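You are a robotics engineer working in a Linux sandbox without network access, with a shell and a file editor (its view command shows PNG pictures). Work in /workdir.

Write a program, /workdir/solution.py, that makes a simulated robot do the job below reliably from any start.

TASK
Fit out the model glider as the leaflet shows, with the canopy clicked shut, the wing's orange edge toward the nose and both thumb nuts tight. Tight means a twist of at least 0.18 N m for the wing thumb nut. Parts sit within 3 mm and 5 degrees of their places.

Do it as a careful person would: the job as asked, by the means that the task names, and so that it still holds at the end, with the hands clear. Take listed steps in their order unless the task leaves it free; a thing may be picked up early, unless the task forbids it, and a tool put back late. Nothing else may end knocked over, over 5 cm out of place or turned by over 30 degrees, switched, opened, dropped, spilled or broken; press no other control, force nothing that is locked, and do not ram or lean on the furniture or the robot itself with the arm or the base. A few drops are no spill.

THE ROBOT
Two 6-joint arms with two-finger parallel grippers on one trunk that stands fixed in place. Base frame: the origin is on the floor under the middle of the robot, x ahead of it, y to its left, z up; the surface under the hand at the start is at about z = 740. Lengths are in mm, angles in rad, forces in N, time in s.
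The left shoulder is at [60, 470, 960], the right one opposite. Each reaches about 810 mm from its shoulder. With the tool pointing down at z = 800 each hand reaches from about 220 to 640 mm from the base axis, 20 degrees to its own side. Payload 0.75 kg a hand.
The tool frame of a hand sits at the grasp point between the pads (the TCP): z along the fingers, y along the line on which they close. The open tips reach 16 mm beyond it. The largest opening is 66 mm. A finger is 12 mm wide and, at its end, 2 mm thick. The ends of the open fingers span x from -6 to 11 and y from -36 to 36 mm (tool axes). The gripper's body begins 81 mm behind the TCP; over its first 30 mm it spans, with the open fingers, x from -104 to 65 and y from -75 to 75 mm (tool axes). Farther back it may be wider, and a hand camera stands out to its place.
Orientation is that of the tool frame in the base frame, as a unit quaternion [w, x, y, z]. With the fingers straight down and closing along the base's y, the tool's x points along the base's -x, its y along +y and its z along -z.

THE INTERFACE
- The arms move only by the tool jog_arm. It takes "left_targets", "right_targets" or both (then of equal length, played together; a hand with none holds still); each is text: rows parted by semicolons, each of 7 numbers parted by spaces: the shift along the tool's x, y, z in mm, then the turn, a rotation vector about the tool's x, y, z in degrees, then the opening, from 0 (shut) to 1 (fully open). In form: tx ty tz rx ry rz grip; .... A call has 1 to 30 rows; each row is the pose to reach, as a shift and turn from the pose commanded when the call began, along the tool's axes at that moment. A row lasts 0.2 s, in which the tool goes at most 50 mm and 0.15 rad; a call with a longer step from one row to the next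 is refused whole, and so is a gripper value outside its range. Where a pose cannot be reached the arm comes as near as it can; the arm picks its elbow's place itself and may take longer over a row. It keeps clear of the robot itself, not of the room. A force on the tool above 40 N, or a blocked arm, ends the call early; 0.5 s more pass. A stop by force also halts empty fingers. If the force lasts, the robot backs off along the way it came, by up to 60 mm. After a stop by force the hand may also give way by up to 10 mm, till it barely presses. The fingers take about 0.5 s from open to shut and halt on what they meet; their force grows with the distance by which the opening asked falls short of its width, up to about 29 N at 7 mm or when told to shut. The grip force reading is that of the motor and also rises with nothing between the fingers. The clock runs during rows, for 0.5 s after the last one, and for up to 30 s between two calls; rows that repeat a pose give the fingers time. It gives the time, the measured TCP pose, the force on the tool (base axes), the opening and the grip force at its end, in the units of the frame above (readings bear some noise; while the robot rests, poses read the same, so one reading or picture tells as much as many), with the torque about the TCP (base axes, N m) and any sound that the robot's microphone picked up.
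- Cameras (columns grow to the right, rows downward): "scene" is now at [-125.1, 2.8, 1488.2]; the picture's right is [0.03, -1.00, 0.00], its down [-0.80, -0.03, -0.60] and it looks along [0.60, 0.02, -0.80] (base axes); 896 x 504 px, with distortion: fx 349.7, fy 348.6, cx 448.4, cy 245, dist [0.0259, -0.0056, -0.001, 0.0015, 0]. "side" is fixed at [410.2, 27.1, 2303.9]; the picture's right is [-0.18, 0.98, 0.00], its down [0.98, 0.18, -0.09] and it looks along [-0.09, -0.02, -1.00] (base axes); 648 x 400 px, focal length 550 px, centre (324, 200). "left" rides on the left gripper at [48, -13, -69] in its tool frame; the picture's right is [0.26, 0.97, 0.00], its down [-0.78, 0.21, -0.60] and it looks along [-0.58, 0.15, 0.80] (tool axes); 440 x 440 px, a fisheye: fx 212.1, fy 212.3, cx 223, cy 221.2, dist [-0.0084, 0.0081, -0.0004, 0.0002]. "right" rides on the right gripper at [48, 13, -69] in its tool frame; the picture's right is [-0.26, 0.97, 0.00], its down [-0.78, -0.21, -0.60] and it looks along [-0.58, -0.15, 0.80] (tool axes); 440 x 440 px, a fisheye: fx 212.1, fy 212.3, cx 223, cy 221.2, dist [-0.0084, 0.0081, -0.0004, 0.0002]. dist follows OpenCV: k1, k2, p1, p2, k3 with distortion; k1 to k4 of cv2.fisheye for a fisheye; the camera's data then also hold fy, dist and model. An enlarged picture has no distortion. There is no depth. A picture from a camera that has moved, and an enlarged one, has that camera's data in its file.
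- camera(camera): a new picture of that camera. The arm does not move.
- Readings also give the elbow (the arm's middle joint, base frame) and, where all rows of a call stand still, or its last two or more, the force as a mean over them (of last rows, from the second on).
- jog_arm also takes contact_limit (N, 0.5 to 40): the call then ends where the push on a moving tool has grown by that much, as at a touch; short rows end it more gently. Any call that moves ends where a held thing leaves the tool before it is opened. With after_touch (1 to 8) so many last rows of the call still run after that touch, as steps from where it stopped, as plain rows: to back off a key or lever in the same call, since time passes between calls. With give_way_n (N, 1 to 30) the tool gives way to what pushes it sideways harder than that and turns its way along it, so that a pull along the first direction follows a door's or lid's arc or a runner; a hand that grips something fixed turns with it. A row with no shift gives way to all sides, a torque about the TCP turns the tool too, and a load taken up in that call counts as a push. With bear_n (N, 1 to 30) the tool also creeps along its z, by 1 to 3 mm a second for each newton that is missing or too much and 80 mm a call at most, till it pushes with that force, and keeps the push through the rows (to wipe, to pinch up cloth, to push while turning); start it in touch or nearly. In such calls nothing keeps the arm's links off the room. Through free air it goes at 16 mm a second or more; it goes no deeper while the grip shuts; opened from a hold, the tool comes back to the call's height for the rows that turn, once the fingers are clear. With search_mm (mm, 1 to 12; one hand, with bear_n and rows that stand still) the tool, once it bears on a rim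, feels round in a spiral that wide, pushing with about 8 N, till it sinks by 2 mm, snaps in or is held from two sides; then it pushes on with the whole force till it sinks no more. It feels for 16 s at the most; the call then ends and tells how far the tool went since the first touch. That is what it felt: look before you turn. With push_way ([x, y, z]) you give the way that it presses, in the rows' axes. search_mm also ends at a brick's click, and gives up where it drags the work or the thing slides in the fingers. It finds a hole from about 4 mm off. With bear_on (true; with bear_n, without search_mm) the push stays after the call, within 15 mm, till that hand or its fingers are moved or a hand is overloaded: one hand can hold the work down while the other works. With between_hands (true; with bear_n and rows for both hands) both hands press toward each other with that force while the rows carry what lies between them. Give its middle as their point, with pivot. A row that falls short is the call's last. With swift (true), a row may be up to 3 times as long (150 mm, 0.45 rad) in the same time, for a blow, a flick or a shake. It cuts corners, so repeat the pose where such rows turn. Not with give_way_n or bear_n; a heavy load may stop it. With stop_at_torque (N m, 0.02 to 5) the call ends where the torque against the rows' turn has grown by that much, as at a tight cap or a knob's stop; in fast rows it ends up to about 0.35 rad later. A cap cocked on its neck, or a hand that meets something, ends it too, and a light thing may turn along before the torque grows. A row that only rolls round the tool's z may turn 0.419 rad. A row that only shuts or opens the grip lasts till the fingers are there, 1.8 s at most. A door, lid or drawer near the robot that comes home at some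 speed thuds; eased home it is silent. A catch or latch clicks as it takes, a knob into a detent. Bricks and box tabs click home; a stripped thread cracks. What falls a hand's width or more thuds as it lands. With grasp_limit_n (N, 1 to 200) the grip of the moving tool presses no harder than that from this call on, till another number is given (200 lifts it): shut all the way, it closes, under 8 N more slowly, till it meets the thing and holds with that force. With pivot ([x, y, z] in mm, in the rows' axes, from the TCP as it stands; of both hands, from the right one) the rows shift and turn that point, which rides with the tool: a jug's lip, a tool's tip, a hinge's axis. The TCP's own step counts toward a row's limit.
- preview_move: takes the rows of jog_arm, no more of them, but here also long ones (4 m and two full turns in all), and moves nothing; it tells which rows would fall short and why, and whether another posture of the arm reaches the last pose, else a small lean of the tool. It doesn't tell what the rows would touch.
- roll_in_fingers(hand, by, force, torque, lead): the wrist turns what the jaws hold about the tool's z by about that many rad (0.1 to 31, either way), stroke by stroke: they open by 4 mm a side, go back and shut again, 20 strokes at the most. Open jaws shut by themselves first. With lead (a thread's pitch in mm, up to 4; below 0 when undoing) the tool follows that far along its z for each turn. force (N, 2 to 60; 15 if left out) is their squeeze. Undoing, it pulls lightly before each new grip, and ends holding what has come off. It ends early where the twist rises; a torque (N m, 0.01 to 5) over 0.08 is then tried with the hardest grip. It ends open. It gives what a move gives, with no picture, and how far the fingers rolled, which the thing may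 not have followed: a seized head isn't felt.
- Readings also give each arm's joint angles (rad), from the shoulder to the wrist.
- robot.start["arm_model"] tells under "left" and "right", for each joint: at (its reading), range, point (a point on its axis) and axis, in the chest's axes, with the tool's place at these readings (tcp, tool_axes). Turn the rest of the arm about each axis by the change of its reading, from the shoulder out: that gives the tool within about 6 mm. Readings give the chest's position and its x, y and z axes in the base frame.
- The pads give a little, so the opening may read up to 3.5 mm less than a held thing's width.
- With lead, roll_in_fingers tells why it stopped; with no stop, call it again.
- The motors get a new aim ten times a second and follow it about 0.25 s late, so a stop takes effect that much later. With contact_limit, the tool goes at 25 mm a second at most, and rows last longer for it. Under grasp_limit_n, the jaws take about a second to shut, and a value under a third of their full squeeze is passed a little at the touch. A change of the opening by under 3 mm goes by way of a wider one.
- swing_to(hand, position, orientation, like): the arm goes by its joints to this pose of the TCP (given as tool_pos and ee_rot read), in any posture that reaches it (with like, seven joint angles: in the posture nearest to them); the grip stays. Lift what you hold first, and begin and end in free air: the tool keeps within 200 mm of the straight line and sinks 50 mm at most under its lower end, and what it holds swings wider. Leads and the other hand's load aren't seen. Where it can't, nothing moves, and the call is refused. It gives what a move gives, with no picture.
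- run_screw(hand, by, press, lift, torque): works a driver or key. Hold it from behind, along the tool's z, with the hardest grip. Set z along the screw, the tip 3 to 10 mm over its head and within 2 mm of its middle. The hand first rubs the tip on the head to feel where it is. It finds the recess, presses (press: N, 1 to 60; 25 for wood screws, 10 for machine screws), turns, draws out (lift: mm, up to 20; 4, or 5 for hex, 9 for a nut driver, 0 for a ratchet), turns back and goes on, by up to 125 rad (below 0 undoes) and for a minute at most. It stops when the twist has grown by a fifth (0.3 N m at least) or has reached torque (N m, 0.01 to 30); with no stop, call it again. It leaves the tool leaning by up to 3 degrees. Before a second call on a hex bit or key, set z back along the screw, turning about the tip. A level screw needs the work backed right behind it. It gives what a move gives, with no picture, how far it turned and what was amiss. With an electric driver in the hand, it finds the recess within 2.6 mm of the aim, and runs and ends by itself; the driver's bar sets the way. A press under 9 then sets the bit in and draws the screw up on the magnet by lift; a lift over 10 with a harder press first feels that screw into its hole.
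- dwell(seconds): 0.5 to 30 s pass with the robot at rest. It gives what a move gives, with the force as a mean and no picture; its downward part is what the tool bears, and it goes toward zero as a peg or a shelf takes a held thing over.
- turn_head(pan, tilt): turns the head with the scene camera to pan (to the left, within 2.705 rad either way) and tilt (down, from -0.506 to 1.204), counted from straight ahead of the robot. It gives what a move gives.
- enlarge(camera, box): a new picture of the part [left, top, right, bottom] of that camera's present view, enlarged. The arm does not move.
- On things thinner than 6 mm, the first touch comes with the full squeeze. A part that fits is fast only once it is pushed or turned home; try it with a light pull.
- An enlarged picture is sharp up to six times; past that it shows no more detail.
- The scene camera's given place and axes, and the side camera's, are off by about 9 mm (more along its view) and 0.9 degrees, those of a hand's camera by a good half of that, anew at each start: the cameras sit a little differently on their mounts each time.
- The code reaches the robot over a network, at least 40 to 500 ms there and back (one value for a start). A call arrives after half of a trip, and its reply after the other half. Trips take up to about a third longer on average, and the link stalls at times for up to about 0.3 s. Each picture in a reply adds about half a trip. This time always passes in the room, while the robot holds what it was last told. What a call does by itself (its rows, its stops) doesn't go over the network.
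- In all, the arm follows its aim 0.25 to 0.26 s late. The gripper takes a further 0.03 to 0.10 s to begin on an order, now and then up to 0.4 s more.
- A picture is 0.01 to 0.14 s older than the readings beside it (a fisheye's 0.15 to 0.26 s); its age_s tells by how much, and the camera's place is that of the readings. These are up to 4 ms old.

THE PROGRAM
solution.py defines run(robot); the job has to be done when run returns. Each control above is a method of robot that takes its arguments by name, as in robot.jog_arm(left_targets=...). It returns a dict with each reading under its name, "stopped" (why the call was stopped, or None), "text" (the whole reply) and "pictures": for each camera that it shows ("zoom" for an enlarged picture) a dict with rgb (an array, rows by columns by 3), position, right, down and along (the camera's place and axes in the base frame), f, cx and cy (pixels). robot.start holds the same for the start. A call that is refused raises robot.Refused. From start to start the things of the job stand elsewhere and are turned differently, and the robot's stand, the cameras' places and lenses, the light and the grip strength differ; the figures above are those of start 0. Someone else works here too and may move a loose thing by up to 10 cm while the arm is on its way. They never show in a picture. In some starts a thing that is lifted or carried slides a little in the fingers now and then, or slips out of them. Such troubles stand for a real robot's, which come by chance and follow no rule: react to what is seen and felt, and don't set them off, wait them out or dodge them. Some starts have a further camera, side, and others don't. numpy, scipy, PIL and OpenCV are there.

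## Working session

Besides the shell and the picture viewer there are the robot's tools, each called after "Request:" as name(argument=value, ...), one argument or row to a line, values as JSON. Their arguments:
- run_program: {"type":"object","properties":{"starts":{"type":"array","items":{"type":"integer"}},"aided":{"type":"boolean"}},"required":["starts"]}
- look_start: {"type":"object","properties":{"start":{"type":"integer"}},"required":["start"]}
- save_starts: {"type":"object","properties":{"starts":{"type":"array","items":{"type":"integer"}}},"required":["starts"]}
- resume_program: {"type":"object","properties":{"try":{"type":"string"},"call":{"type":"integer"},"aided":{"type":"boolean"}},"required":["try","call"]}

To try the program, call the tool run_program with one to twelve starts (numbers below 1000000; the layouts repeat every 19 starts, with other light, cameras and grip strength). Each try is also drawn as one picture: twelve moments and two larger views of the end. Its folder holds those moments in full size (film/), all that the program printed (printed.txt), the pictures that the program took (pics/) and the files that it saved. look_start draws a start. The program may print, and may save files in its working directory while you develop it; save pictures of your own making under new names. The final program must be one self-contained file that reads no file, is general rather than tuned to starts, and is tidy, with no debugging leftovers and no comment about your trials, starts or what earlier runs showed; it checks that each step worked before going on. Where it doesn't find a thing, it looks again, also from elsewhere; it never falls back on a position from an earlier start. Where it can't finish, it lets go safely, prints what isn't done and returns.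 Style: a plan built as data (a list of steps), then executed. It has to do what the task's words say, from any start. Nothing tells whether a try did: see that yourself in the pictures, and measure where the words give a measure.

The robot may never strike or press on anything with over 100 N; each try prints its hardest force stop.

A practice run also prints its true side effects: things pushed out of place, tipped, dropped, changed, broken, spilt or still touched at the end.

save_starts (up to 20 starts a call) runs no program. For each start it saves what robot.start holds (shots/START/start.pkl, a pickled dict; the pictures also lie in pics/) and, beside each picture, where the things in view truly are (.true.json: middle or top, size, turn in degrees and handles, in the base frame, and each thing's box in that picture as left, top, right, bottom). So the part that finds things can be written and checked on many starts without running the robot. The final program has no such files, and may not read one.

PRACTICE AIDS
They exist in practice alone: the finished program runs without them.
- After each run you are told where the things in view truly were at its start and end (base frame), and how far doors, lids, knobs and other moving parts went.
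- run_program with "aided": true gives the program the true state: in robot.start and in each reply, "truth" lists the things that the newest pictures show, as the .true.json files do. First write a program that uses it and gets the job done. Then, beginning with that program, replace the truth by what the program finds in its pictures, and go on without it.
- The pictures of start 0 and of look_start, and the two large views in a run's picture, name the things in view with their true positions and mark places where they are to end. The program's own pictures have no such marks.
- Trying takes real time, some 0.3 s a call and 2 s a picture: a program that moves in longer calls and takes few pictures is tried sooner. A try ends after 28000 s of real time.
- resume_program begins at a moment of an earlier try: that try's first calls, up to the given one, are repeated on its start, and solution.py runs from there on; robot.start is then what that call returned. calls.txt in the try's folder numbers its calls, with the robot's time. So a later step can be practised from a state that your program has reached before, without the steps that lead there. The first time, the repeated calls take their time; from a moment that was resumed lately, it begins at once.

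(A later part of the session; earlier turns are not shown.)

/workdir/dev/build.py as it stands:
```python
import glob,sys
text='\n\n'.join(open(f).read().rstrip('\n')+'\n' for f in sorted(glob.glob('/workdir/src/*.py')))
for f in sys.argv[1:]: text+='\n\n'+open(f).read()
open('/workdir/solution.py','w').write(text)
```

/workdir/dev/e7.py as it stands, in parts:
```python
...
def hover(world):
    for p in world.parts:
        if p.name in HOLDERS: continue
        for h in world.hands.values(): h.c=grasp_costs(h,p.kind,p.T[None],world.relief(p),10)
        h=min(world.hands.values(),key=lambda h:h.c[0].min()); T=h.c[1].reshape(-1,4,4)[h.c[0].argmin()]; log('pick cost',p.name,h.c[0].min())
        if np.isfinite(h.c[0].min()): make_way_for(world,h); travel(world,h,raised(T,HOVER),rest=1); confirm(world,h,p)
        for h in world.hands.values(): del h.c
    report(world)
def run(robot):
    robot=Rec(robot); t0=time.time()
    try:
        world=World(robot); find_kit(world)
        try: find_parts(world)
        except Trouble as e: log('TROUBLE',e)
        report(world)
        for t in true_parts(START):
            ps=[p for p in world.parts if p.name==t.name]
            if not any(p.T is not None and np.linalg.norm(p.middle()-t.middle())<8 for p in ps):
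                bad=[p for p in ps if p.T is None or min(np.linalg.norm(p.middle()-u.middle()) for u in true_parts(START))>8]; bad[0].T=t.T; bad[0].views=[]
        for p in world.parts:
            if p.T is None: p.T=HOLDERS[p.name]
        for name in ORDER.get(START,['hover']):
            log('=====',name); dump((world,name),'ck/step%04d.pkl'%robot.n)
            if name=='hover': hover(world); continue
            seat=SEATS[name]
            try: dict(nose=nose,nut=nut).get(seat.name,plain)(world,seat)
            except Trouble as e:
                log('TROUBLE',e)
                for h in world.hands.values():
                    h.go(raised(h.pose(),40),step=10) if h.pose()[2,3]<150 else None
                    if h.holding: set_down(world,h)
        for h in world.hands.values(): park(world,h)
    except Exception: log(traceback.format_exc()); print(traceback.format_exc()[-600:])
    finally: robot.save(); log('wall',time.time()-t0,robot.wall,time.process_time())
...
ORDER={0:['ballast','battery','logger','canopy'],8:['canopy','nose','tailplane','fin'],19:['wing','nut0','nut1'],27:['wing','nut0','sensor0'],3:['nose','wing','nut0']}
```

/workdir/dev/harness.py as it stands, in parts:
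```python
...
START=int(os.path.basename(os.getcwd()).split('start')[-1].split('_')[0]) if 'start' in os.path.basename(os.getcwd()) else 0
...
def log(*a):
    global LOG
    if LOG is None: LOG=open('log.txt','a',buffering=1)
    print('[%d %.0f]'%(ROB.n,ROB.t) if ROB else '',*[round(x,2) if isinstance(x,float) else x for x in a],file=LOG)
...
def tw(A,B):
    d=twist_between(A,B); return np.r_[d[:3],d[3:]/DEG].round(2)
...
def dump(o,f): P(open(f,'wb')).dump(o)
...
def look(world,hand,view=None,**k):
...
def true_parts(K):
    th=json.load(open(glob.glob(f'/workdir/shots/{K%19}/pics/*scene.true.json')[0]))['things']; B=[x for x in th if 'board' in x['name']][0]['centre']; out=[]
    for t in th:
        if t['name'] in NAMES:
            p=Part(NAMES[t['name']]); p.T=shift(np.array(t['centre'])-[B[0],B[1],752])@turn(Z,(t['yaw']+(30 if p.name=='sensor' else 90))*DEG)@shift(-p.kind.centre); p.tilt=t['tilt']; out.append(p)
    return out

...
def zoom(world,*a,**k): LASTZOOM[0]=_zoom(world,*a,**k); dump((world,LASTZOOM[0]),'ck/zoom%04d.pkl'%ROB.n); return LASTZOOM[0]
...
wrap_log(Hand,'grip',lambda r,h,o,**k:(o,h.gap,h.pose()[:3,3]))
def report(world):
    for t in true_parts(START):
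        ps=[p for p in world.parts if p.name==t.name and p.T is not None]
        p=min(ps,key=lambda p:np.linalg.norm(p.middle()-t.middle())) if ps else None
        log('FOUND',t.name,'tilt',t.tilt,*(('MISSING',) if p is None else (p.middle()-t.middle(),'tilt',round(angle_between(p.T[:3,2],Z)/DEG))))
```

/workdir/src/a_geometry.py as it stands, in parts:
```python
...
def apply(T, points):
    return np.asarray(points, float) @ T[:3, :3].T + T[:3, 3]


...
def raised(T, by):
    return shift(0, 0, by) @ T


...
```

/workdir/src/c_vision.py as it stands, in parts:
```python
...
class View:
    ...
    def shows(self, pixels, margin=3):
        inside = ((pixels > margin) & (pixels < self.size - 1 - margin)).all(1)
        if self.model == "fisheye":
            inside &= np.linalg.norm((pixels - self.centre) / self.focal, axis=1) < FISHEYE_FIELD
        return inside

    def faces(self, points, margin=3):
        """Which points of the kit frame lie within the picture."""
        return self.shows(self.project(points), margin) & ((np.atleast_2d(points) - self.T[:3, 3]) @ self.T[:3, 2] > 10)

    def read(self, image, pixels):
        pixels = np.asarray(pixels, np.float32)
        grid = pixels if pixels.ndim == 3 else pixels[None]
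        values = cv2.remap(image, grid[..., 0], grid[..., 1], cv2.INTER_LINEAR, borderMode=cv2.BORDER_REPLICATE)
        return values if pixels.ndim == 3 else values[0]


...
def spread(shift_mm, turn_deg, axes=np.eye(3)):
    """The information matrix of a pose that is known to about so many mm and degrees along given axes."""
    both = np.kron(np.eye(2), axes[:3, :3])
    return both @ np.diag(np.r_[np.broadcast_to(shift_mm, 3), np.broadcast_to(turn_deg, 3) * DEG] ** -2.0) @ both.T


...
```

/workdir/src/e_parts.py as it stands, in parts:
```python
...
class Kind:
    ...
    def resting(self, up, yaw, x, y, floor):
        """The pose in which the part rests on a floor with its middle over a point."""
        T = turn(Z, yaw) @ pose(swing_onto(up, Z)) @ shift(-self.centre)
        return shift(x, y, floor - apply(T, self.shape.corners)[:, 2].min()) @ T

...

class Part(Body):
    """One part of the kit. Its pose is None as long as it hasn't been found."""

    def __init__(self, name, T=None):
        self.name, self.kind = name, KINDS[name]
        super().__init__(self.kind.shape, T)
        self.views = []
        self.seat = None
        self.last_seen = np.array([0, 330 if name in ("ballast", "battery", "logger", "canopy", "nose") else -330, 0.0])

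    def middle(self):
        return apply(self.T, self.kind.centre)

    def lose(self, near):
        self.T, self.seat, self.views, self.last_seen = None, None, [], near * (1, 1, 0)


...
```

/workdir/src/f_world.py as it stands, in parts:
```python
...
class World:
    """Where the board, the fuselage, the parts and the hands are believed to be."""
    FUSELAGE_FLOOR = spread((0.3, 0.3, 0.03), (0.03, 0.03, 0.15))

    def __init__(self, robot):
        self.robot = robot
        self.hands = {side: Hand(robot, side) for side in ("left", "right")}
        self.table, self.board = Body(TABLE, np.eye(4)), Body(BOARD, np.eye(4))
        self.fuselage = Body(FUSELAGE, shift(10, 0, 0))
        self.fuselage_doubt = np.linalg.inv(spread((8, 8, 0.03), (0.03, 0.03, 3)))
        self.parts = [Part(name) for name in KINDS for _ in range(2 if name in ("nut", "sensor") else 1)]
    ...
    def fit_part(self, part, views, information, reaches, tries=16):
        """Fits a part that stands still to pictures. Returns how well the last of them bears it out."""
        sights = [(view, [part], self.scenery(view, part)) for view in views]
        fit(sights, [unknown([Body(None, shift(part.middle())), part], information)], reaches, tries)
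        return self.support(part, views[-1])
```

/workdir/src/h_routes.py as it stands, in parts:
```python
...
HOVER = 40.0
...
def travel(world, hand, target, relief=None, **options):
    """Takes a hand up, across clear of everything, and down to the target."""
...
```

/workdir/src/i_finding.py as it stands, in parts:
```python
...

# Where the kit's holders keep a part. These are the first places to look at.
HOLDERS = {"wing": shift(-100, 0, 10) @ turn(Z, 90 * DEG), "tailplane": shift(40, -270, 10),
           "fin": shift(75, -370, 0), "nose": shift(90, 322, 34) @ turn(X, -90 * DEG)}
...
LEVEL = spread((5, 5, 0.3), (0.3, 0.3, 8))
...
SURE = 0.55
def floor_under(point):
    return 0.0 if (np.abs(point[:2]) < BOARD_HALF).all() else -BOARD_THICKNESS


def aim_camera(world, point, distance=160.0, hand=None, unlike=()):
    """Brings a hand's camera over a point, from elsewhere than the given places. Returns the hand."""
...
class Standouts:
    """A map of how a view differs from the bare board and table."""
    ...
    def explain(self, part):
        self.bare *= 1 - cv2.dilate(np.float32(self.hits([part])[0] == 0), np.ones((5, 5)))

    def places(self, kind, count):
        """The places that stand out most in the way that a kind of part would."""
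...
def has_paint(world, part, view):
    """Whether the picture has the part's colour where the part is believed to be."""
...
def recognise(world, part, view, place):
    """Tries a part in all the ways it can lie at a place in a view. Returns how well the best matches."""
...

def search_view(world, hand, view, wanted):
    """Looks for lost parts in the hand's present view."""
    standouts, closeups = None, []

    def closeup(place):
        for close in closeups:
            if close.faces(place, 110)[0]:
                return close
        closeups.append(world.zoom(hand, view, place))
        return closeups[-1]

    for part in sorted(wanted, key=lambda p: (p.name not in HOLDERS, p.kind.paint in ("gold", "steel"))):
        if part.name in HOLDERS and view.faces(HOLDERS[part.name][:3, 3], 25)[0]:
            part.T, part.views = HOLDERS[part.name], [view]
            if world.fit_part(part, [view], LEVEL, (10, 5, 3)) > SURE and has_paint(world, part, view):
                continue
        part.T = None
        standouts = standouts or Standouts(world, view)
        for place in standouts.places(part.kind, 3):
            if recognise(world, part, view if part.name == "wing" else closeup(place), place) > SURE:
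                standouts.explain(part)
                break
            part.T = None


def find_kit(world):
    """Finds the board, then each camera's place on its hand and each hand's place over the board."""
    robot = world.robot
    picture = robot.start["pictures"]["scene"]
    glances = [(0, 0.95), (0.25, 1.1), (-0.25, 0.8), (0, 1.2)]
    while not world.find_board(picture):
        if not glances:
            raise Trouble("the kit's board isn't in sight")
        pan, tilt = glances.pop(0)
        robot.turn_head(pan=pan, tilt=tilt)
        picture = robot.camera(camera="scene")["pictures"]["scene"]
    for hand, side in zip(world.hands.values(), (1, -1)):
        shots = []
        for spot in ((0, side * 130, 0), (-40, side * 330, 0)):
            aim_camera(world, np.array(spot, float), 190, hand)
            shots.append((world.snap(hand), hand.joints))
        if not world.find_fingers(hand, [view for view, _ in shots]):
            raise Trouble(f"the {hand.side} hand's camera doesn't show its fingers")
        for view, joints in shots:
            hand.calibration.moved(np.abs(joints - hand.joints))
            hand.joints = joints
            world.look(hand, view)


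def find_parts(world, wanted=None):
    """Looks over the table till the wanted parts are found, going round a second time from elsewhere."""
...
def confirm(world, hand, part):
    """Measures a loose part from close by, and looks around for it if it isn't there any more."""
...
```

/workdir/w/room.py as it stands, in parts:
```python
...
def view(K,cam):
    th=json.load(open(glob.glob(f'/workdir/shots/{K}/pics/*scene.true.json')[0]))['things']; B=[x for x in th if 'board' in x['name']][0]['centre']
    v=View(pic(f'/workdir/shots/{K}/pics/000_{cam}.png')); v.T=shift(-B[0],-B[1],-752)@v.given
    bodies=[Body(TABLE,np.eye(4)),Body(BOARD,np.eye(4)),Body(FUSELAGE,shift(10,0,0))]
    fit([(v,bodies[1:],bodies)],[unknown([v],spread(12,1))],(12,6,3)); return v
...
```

```bash
cd /workdir && python3 - <<'E'
p='src/f_world.py'; s=open(p).read()
s=s.replace("FUSELAGE_FLOOR = spread((0.3, 0.3, 0.03), (0.03, 0.03, 0.15))","FUSELAGE_FLOOR = spread((0.6, 0.6, 0.03), (0.03, 0.03, 0.25))")
open(p,'w').write(s)
p='src/i_finding.py'; s=open(p).read()
a=s.index("# Where the kit's holders"); b=s.index("SPOTS =")
holders=s[a:b]; s=s[:a]+s[b:]
a=s.index("def search_view"); b=s.index("def find_kit")
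s=s[:a]+'''def check_holders(world, view):
    """Looks for parts in those of the kit's holders that a view shows."""
    for part in world.parts:
        if part.holder is not None and view.faces(apply(part.holder, part.kind.centre), 30)[0]:
            part.T, part.views, part.holder = part.holder, [view], None
            if world.fit_part(part, [view], LEVEL, (10, 5, 3)) * has_paint(world, part, view) < SURE:
                part.lose(part.middle())


def search_view(world, hand, view, wanted):
    """Looks for lost parts in the hand's present view."""
    check_holders(world, view)
    wanted = [part for part in wanted if part.T is None and part.holder is None]
    standouts, closeups, tried = Standouts(world, view) if wanted else None, [], set()

    def closeup(place):
        for close in closeups:
            if close.faces(place, 110)[0]:
                return close
        closeups.append(world.zoom(hand, view, place))
        return closeups[-1]

    for part in sorted(wanted, key=lambda p: (p.kind.paint in ("gold", "steel"), -len(p.kind.skin))):
        for place in standouts.places(part.kind, 3):
            if (part.name, *place) not in tried:
                tried.add((part.name, *place))
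                if recognise(world, part, view if part.name == "wing" else closeup(place), place) > SURE:
                    standouts.explain(part)
                    break
                part.T = None


'''+s[b:]
s=s.replace('''            world.look(hand, view)


def find_parts''','''            check_holders(world, world.look(hand, view))


def find_parts''')
open(p,'w').write(s)
p='src/e_parts.py'; s=open(p).read()
s=s.replace('''class Part(Body):''',holders+'''

class Part(Body):''')
s=s.replace('''        self.seat = None
        self.last_seen = np.array([0, 330 if name in ("ballast", "battery", "logger", "canopy", "nose") else -330, 0.0])
''','''        self.seat = None
        self.holder = HOLDERS.get(name)
        self.last_seen = np.array([0, -330 if name in ("nut", "sensor") else 330, 0.0]) if self.holder is None else self.holder[:3, 3]
''')
open(p,'w').write(s)
E
python3 dev/build.py dev/harness.py dev/e7.py && (time timeout 500 python3 dev/mock.py 19; cut -c1-200 /tmp/mock_start19/log.txt | grep -v -E "creep|grip|look" | head -70); python3 -c "import threadpoolctl"; nproc
```

```text
[14 19] recognise canopy [-19. 374.] 0.56 (array([-24.8, 373.1,  15.8]), 'up', array([-0.1 ,  0.01, -1.  ])) 4.9s
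[15 19] recognise nut [-124.  131.] 0.23 (array([-123.7,  135. ,   13.3]), 'up', array([ 0.99, -0.  ,  0.12]))
[15 19] recognise nut [-127.   92.] 0.42 (array([-128.6,   95.1,   13.5]), 'up', array([ 0.99,  0.01, -0.12]))
[15 19] recognise nut [-100.  122.] 0.22 (array([-97.8, 122.8,  12.9]), 'up', array([ 1., -0.,  0.]))
[16 19] recognise battery [-91. 323.] 0.91 (array([-90.1, 319.9,  12. ]), 'up', array([-0., -0.,  1.])) 3.7s
[17 19] recognise logger [-139.  461.] 0.68 (array([-138.1,  459.9,    0. ]), 'up', array([-0., -0.,  1.])) 3.6s
[17 19] recognise sensor [-106.  149.] 0.14 (array([-102.7,  153.6,    8.5]), 'up', array([0., 1., 0.]))
[17 19] recognise sensor [-94.  77.] 0.04 (array([-92.6,  78.1,   8.5]), 'up', array([-0.,  1.,  0.]))
[17 19] recognise sensor [-82.  53.] 0.12 (array([-80.8,  62.6,  18. ]), 'up', array([-0.,  0.,  1.]))
[17 19] recognise ballast [-106.  149.] 0.0 (array([-106.6,  146.5,   12. ]), 'up', array([-0.,  0.,  1.]))
[17 19] recognise ballast [-94.  77.] 0.0 (array([-87.2,  83.6,  12. ]), 'up', array([0.01, 0.03, 1.  ]))
[17 19] recognise ballast [-82.  53.] 0.0 (array([-84.7,  57.7,  12. ]), 'up', array([0., 0., 1.]))
[24 26] recognise sensor [-21. 438.] 0.16 (array([-27.6, 445.2,  -3.5]), 'up', array([-0.,  1., -0.])) 3.2s
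[24 26] recognise sensor [ -3. 417.] 0.09 (array([ -3.1, 416.2,   8.5]), 'up', array([ 0.,  1., -0.])) 3.7s
[25 26] recognise sensor [-48. 441.] 0.21 (array([-54.1, 435.5,  -3.5]), 'up', array([0., 1., 0.])) 3.3s
[25 26] recognise ballast [-21. 438.] 0.0 (array([-24.8, 431.6,   1. ]), 'up', array([ 1., -0.,  0.])) 3.2s
[25 26] recognise ballast [ -3. 417.] 0.16 (array([  3.6, 413.9,  13. ]), 'up', array([1., 0., 0.])) 3.6s
[26 26] recognise ballast [-48. 441.] 0.0 (array([-51.5, 440. ,  -0. ]), 'up', array([ 0., -0.,  1.])) 3.5s
[29 28] recognise sensor [-139.  413.] 0.13 (array([-146.5,  410.2,   -3.5]), 'up', array([ 0.,  1., -0.]))
[30 28] recognise sensor [-19. 440.] 0.2 (array([-17.2, 438.3,  -3.5]), 'up', array([ 0.,  1., -0.]))
[30 28] recognise sensor [-112.  413.] 0.0 (array([-107.8,  415.1,    8.5]), 'up', array([-0.,  1., -0.])) 3.4s
[30 28] recognise ballast [-139.  413.] 0.22 (array([-140.4,  414.4,    0. ]), 'up', array([0., 1., 0.]))
[30 28] recognise ballast [-19. 440.] 0.0 (array([-15.8, 440. ,   1. ]), 'up', array([ 1.,  0., -0.]))
[30 28] recognise ballast [-112.  413.] 0.33 (array([-109.8,  412.1,   12. ]), 'up', array([-0.,  1., -0.]))
[36 37] recognise nut [ 162. -339.] 0.86 (array([ 165.8, -342.9,   -4.5]), 'up', array([-0.,  0.,  1.]))
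[37 37] recognise sensor [ 141. -483.] 0.22 (array([ 147.7, -495.7,   -3.5]), 'up', array([0., 1., 0.]))
[37 37] recognise sensor [ 129. -459.] 0.13 (array([ 134.5, -472.4,   -3.5]), 'up', array([ 0.,  1., -0.]))
[37 37] recognise ballast [ 141. -483.] 0.0 (array([ 145.9, -486.2,    1. ]), 'up', array([1., 0., 0.]))
[37 37] recognise ballast [ 129. -459.] 0.0 (array([ 131.1, -467.8,    0. ]), 'up', array([ 0., -0.,  1.]))
[40 39] recognise nut [ -66. -475.] 0.87 (array([ -66.8, -484.4,   -4.5]), 'up', array([0., 0., 1.]))
[41 39] recognise sensor [ -57. -304.] 0.5 (array([ -57.1, -300.2,   18. ]), 'up', array([-0.,  0.,  1.])) 3.1s
[42 39] recognise sensor [ 141. -484.] 0.2 (array([ 147.5, -495.7,   -3.5]), 'up', array([0., 1., 0.])) 3.2s
[42 39] recognise ballast [ -57. -304.] 0.3 (array([ -58. , -305.2,   13. ]), 'up', array([ 1., -0.,  0.]))
[42 39] recognise ballast [ 141. -484.] 0.0 (array([ 147.2, -487.1,    1. ]), 'up', array([1., 0., 0.]))
[45 41] recognise sensor [ -54. -294.] 0.55 (array([ -57., -300.,   18.]), 'up', array([-0., -0.,  1.])) 3.4s
[48 43] recognise sensor [ 141. -486.] 0.15 (array([ 143.1, -487.7,   -3.5]), 'up', array([0., 1., 0.]))
[48 43] recognise ballast [ 141. -486.] 0.0 (array([ 143.2, -483.3,    1. ]), 'up', array([1., 0., 0.]))
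[55 51] recognise sensor [ 142. -485.] 0.21 (array([ 147.8, -495.9,   -3.5]), 'up', array([-0.,  1., -0.]))
[55 51] recognise sensor [ 130. -461.] 0.13 (array([ 134.3, -472.4,   -3.5]), 'up', array([ 0.,  1., -0.])) 3.1s
[55 51] recognise ballast [ 142. -485.] 0.0 (array([ 147.9, -485.9,    1. ]), 'up', array([1., 0., 0.]))
[55 51] recognise ballast [ 130. -461.] 0.0 (array([ 132. , -468.4,    0. ]), 'up', array([-0., -0.,  1.]))
[58 53] recognise sensor [ 142. -488.] 0.2 (array([ 145.4, -486.9,   -3.5]), 'up', array([-0.,  1., -0.]))
[58 53] recognise ballast [ 142. -488.] 0.0 (array([ 144.9, -484.3,    1. ]), 'up', array([ 1., -0.,  0.]))
[61 57] recognise sensor [ 147. -484.] 0.21 (array([ 148. , -495.5,   -3.5]), 'up', array([0., 1., 0.]))
[61 57] recognise sensor [ 135. -460.] 0.22 (array([ 139.2, -475. ,   -3.5]), 'up', array([-0.,  1.,  0.]))
[61 57] recognise ballast [ 147. -484.] 0.0 (array([ 144.2, -489.1,    0. ]), 'up', array([-0.,  1., -0.]))
[61 57] recognise ballast [ 135. -460.] 0.0 (array([ 139.1, -468.9,    0. ]), 'up', array([-0.,  1., -0.]))
[64 62] recognise sensor [ 145. -486.] 0.23 (array([ 148.1, -495.9,   -3.5]), 'up', array([0., 1., 0.])) 3.3s
[64 62] recognise ballast [ 145. -486.] 0.0 (array([ 140.5, -492.3,    0. ]), 'up', array([ 0.,  1., -0.])) 3.4s
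[67 64] recognise sensor [ 145. -482.] 0.21 (array([ 148.1, -495.9,   -3.5]), 'up', array([-0.,  1., -0.])) 3.7s
[67 64] recognise sensor [ 139. -455.] 0.26 (array([ 139.1, -475. ,   -3.5]), 'up', array([-0.,  1., -0.])) 3.9s
[67 64] recognise ballast [ 145. -482.] 0.0 (array([ 140.1, -489.1,   -0. ]), 'up', array([-0.,  1., -0.])) 3.6s
[67 64] recognise ballast [ 139. -455.] 0.0 (array([ 138.8, -463.1,   -0. ]), 'up', array([ 0.,  1., -0.])) 3.5s
[71 72] recognise sensor [-149.  419.] 0.0 (array([-145.2,  410.5,    6. ]), 'up', array([-0.,  0.,  1.])) 3.8s
[71 72] recognise sensor [-122.  413.] 0.0 (array([-118.8,  416.3,    8.5]), 'up', array([0., 1., 0.])) 4.0s
[72 72] recognise sensor [-23. 443.] 0.21 (array([-29. , 450.3,  -3.5]), 'up', array([-0.,  1.,  0.]))
[72 72] recognise ballast [-149.  419.] 0.36 (array([-159.2,  417.5,   -0. ]), 'up', array([-0.,  0.,  1.])) 3.1s
[72 72] recognise ballast [-122.  413.] 0.57 (array([-118.8,  411.5,   15.6]), 'up', array([0.06, 1.  , 0.02])) 3.3s
[76 80] recognise sensor [ 132. -458.] 0.22 (array([ 139. , -474.9,   -3.5]), 'up', array([0., 1., 0.])) 3.5s
[84 91] recognise sensor [-20. 446.] 0.13 (array([-23.6, 450. ,  -3.5]), 'up', array([-0.,  1., -0.]))
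[87 93] recognise sensor [-14. 434.] 0.15 (array([-14. , 428.6,   8.5]), 'up', array([-0.,  1.,  0.]))
[87 93] recognise sensor [-41. 434.] 0.17 (array([-44.6, 426. ,  -3.3]), 'up', array([ 0.05,  1.  , -0.  ]))
[90 95] recognise sensor [ -7. 434.] 0.17 (array([-12.2, 428.5,  -3.3]), 'up', array([0.01, 1.  , 0.04]))
[90 95] recognise sensor [ -1. 392.] 0.07 (array([  1.5, 395.1,   8.5]), 'up', array([ 0.,  1., -0.])) 3.9s
[90 95] recognise sensor [-34. 434.] 0.22 (array([-38. , 426.6,   8.5]), 'up', array([0., 1., 0.])) 3.1s
[90 95] TROUBLE can't find the sensor
[90 95] FOUND ballast tilt 0 [ 6.21 -1.55  3.58] tilt 89
[90 95] FOUND battery tilt 0 [-0.1  -0.07 -0.01] tilt 0
[90 95] FOUND logger tilt 0 [-0.1  -0.11  0.  ] tilt 0
[90 95] FOUND sensor tilt 90 [-198.99  182.03   22.02] tilt 0
2
real	5m20.455s
user	7m58.726s
sys	0m49.607s
Traceback (most recent call last):
  File "<string>", line 1, in <module>
    import threadpoolctl
ModuleNotFoundError: No module named 'threadpoolctl'
```

```bash
cd /workdir && python3 - <<'E'
p='dev/e7.py'; s=open(p).read()
a=s.index("        try: find_parts(world)"); b=s.index("        for name in ORDER.get")
s=s[:a]+'''        log('holders',[(p.name,p.holder is None,None if p.T is None else tw(HOLDERS[p.name],p.T)) for p in world.parts if p.name in HOLDERS])
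        truth=true_parts(START)
        if START not in ORDER:
            for spot in ((60,-330,0),(-70,-430,0),(90,-430,0),(-70,-230,0),(60,300,0),(-70,400,0)):
                h=aim_camera(world,np.array(spot,float)); v=world.look(h); check_holders(world,v); dump((world,h.side,v),'ck/survey%04d.pkl'%robot.n)
                for t in truth:
                    if v.faces(t.middle(),15)[0] and np.linalg.norm(t.middle()-spot)<(190 if t.name in('sensor','canopy') else 130): world.zoom(h,v,t.middle())
        for t in truth:
            p=[p for p in world.parts if p.name==t.name and p.T is None][0]; p.T=t.T
            if t.tilt>45: p.T=p.kind.resting(-Z if t.tilt>150 else Y if p.name=='sensor' else X,0.4,*t.middle()[:2],floor_under(t.middle()))
        for p in world.parts:
            if p.T is None: p.T=HOLDERS[p.name]
'''+s[b:]
s=s.replace("travel(world,h,raised(T,HOVER),rest=1); confirm(world,h,p)","travel(world,h,raised(T,HOVER),rest=1); v=world.look(h); dump((world,h.side,v),'ck/hover%04d.pkl'%ROB.n); world.zoom(h,v,p.middle(),np.ptp(p.shape.corners)/2+25)")
s=s.replace("    report(world)\n","")
s=s.replace('''def run(robot):''','''_sv=search_view
def search_view(world,hand,view,wanted):
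    if START in ORDER and not FAILS: FAILS.append(1); _sv(world,hand,view,wanted)
    else: raise RuntimeError('lost')
FAILS=[]; SURE=0.4
def run(robot):''')
open(p,'w').write(s)
E
python3 dev/build.py dev/harness.py dev/e7.py && (time timeout 500 python3 dev/mock.py 27; cut -c1-200 /tmp/mock_start27/log.txt | grep -v -E "creep|grip|look" | head -70)& (time timeout 300 python3 dev/mock.py 4;  cut -c1-200 /tmp/mock_start4/log.txt | grep -v -E "creep|grip|look" | head -70); wait
```

```text
[10 14] holders [('nose', True, array([ 0.53, -0.38, -0.  ,  0.  ,  0.  ,  1.03])), ('tailplane', True, array([-0.05,  0.84, -0.04,  0.02,  0.03,  0.06])), ('fin', True, array([-0.35, -0.08, -0.  ,  0
[33 28] ===== hover
[33 28] pick cost ballast 0.11
[36 30] pick cost battery 0.0
[39 32] pick cost logger 0.0
[42 36] pick cost canopy 0.0
[45 40] pick cost nut 0.25
[49 49] pick cost nut 0.35
[52 55] pick cost sensor 0.02
[55 57] pick cost sensor 0.09
[59 63] wall 100.01 79.57 96.71
[10 14] holders [('nose', True, None), ('tailplane', True, array([-0.08,  0.07, -0.02, -0.  ,  0.01,  0.12])), ('fin', True, array([-0.24, -0.  , -0.  ,  0.  , -0.02, -0.05])), ('wing', True, array([ 
[10 14] ===== wing
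[10 14] plan_route wing 1.62 right z [ 0.    0.38 -0.92] w 56 stage None
[12 20] confirm wing True (array([-100.7,    0.1,   14.9]), 'up', array([0., 0., 1.])) 0.9 4.9s
[22 31] pick_up wing True gap 56.0 [0. 0. 0.] 10.3s
[50 90] advance True [-0.47 -0.32 19.88] rot [ 2.17 -1.41  0.95] F [0. 0. 0.]
[54 97] advance False [ 0.64  3.56 15.36] rot [ 1.43 -0.66  0.63] F [0. 0. 0.]
[54 97] push_home  [ 0.64  3.56 15.36] rot [ 1.43 -0.66  0.63] F [0. 0. 0.]
[59 101] measure_seating wing 0.87 [ 0.62  3.33 15.48] [ 1.43 -0.66  0.62] 5.2s
[65 108] push 3 [ 8.4  -5.32 81.53] [0. 0. 0.]
[66 110] push 3 [ 8.38 -5.35 78.53] [0. 0. 0.]
[67 111] push 3 [ 8.36 -5.38 75.53] [0. 0. 0.]
[68 113] push 3 [ 8.34 -5.41 72.53] [0. 0. 0.]
[69 114] push 3 [ 8.32 -5.44 69.53] [0. 0. 0.]
[72 117] measure_seating wing 0.88 [ 0.59  2.99 15.71] [ 1.79 -0.7   0.55] 4.7s
[72 117] ===== nut0
[72 117] plan_route nut 0.87 right z [ 0.  0. -1.] w 25.5 stage None
[72 117] plan_route nut 4.96 right z [-0.01 -0.38 -0.92] w 25.5 stage [-110.   -160.      0.05]
[75 122] confirm nut True (array([ -99.2, -286.1,    7.4]), 'up', array([ 0., -0.,  1.])) 0.89 4.5s
[82 130] pick_up nut True gap 25.0 [0. 0. 0.] 7.6s
[82 130] roll at [ 0.98  0.88  0.8  -0.    1.47 -2.29] axis off [ 1.65 -0.06 19.85]
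[103 154] advance True [-0.14 -0.44 11.26] rot [ 2.12  0.1  -0.01] F [0. 0. 0.]
[105 156] ROLL [-0.51 -1.73 10.89] F [0. 0. 0.] twist 0.0 roll -1.3 gap 25.0
[106 158] ROLL [-1.82 -2.13 10.58] F [0. 0. 0.] twist 0.0 roll -0.3 gap 25.0
[107 160] ROLL [-2.86 -1.25 10.31] F [0. 0. 0.] twist 0.0 roll 0.7 gap 25.0
[108 162] ROLL [-2.7   0.11 10.03] F [0. 0. 0.] twist 0.0 roll 1.7 gap 25.0
[109 164] ROLL [-1.48  0.7   9.74] F [0. 0. 0.] twist 0.0 roll 2.7 gap 25.0
[111 166] push 7 [-20.74  -1.88 106.1 ] [0. 0. 0.]
[111 166] PULL [-1.41  0.39 16.56] F [0. 0. 0.] twist 0.0 roll 2.7 gap 25.0
[112 168] push 7 [-20.9   -2.06  99.11] [0. 0. 0.]
[112 168] BACK [-1.57  0.2   9.56] F [0. 0. 0.] twist 0.0 roll 2.7 gap 25.0
[113 168] RIF [-1.57  0.21  9.56] F [0. 0. 0.] twist 0.0 roll 2.7 gap 25.0
[114 168] RIF [-1.58  0.21  9.56] F [0. 0. 0.] twist 0.0 roll 2.7 gap 25.0
[115 168] RIF [-1.58  0.21  9.55] F [0. 0. 0.] twist 0.0 roll 2.7 gap 25.0
[116 168] RIF [-1.58  0.21  9.55] F [0. 0. 0.] twist 0.0 roll 2.7 gap 25.0
[117 168] RIF [-1.58  0.22  9.55] F [0. 0. 0.] twist 0.0 roll 2.7 gap 25.0
[122 171] measure_seating nut 0.87 [-1.32 -0.73  9.82] [1.39 0.71 0.04] 6.2s
[122 171] ===== sensor0
[122 171] plan_route sensor 0.67 right z [ 0.  0. -1.] w 17 stage None
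[122 171] plan_route sensor 0.53 right z [ 0.13 -0.   -0.99] w 17 stage None
[125 175] confirm sensor True (array([  38. , -396.1,   18.1]), 'up', array([ 0., -0.,  1.])) 0.58 3.2s
[134 186] pick_up sensor True gap 16.5 [0. 0. 0.] 5.1s
[160 241] advance True [-1.12 -2.99 -9.98] rot [0.21 0.85 0.17] F [0. 0. 0.]
[186 288] advance True [ -1.22  -3.12 -10.24] rot [0.62 0.61 0.32] F [0. 0. 0.]
[208 312] advance True [-0.1  -0.28  2.34] rot [-1.87  1.1  -0.15] F [0. 0. 0.]
[210 313] advance True [-0.13 -0.27 -0.62] rot [-1.98  1.31 -0.15] F [0. 0. 0.]
[211 315] push 2 [-141.98    3.61   85.21] [0. 0. 0.]
[212 316] push 1.6 [-141.97    3.65   86.81] [0. 0. 0.]
[212 316] push_home  [-0.13 -0.28 -1.02] rot [-1.98  1.31 -0.15] F [0. 0. 0.]
[218 320] measure_seating sensor 0.12 [0.04 0.24 1.16] [-0.42 -0.22  0.04] 5.7s
[219 324] wall 158.77 112.53 191.52
real	1m41.536s
user	1m25.364s
sys	0m11.514s

real	2m40.176s
user	2m43.918s
sys	0m27.731s
```

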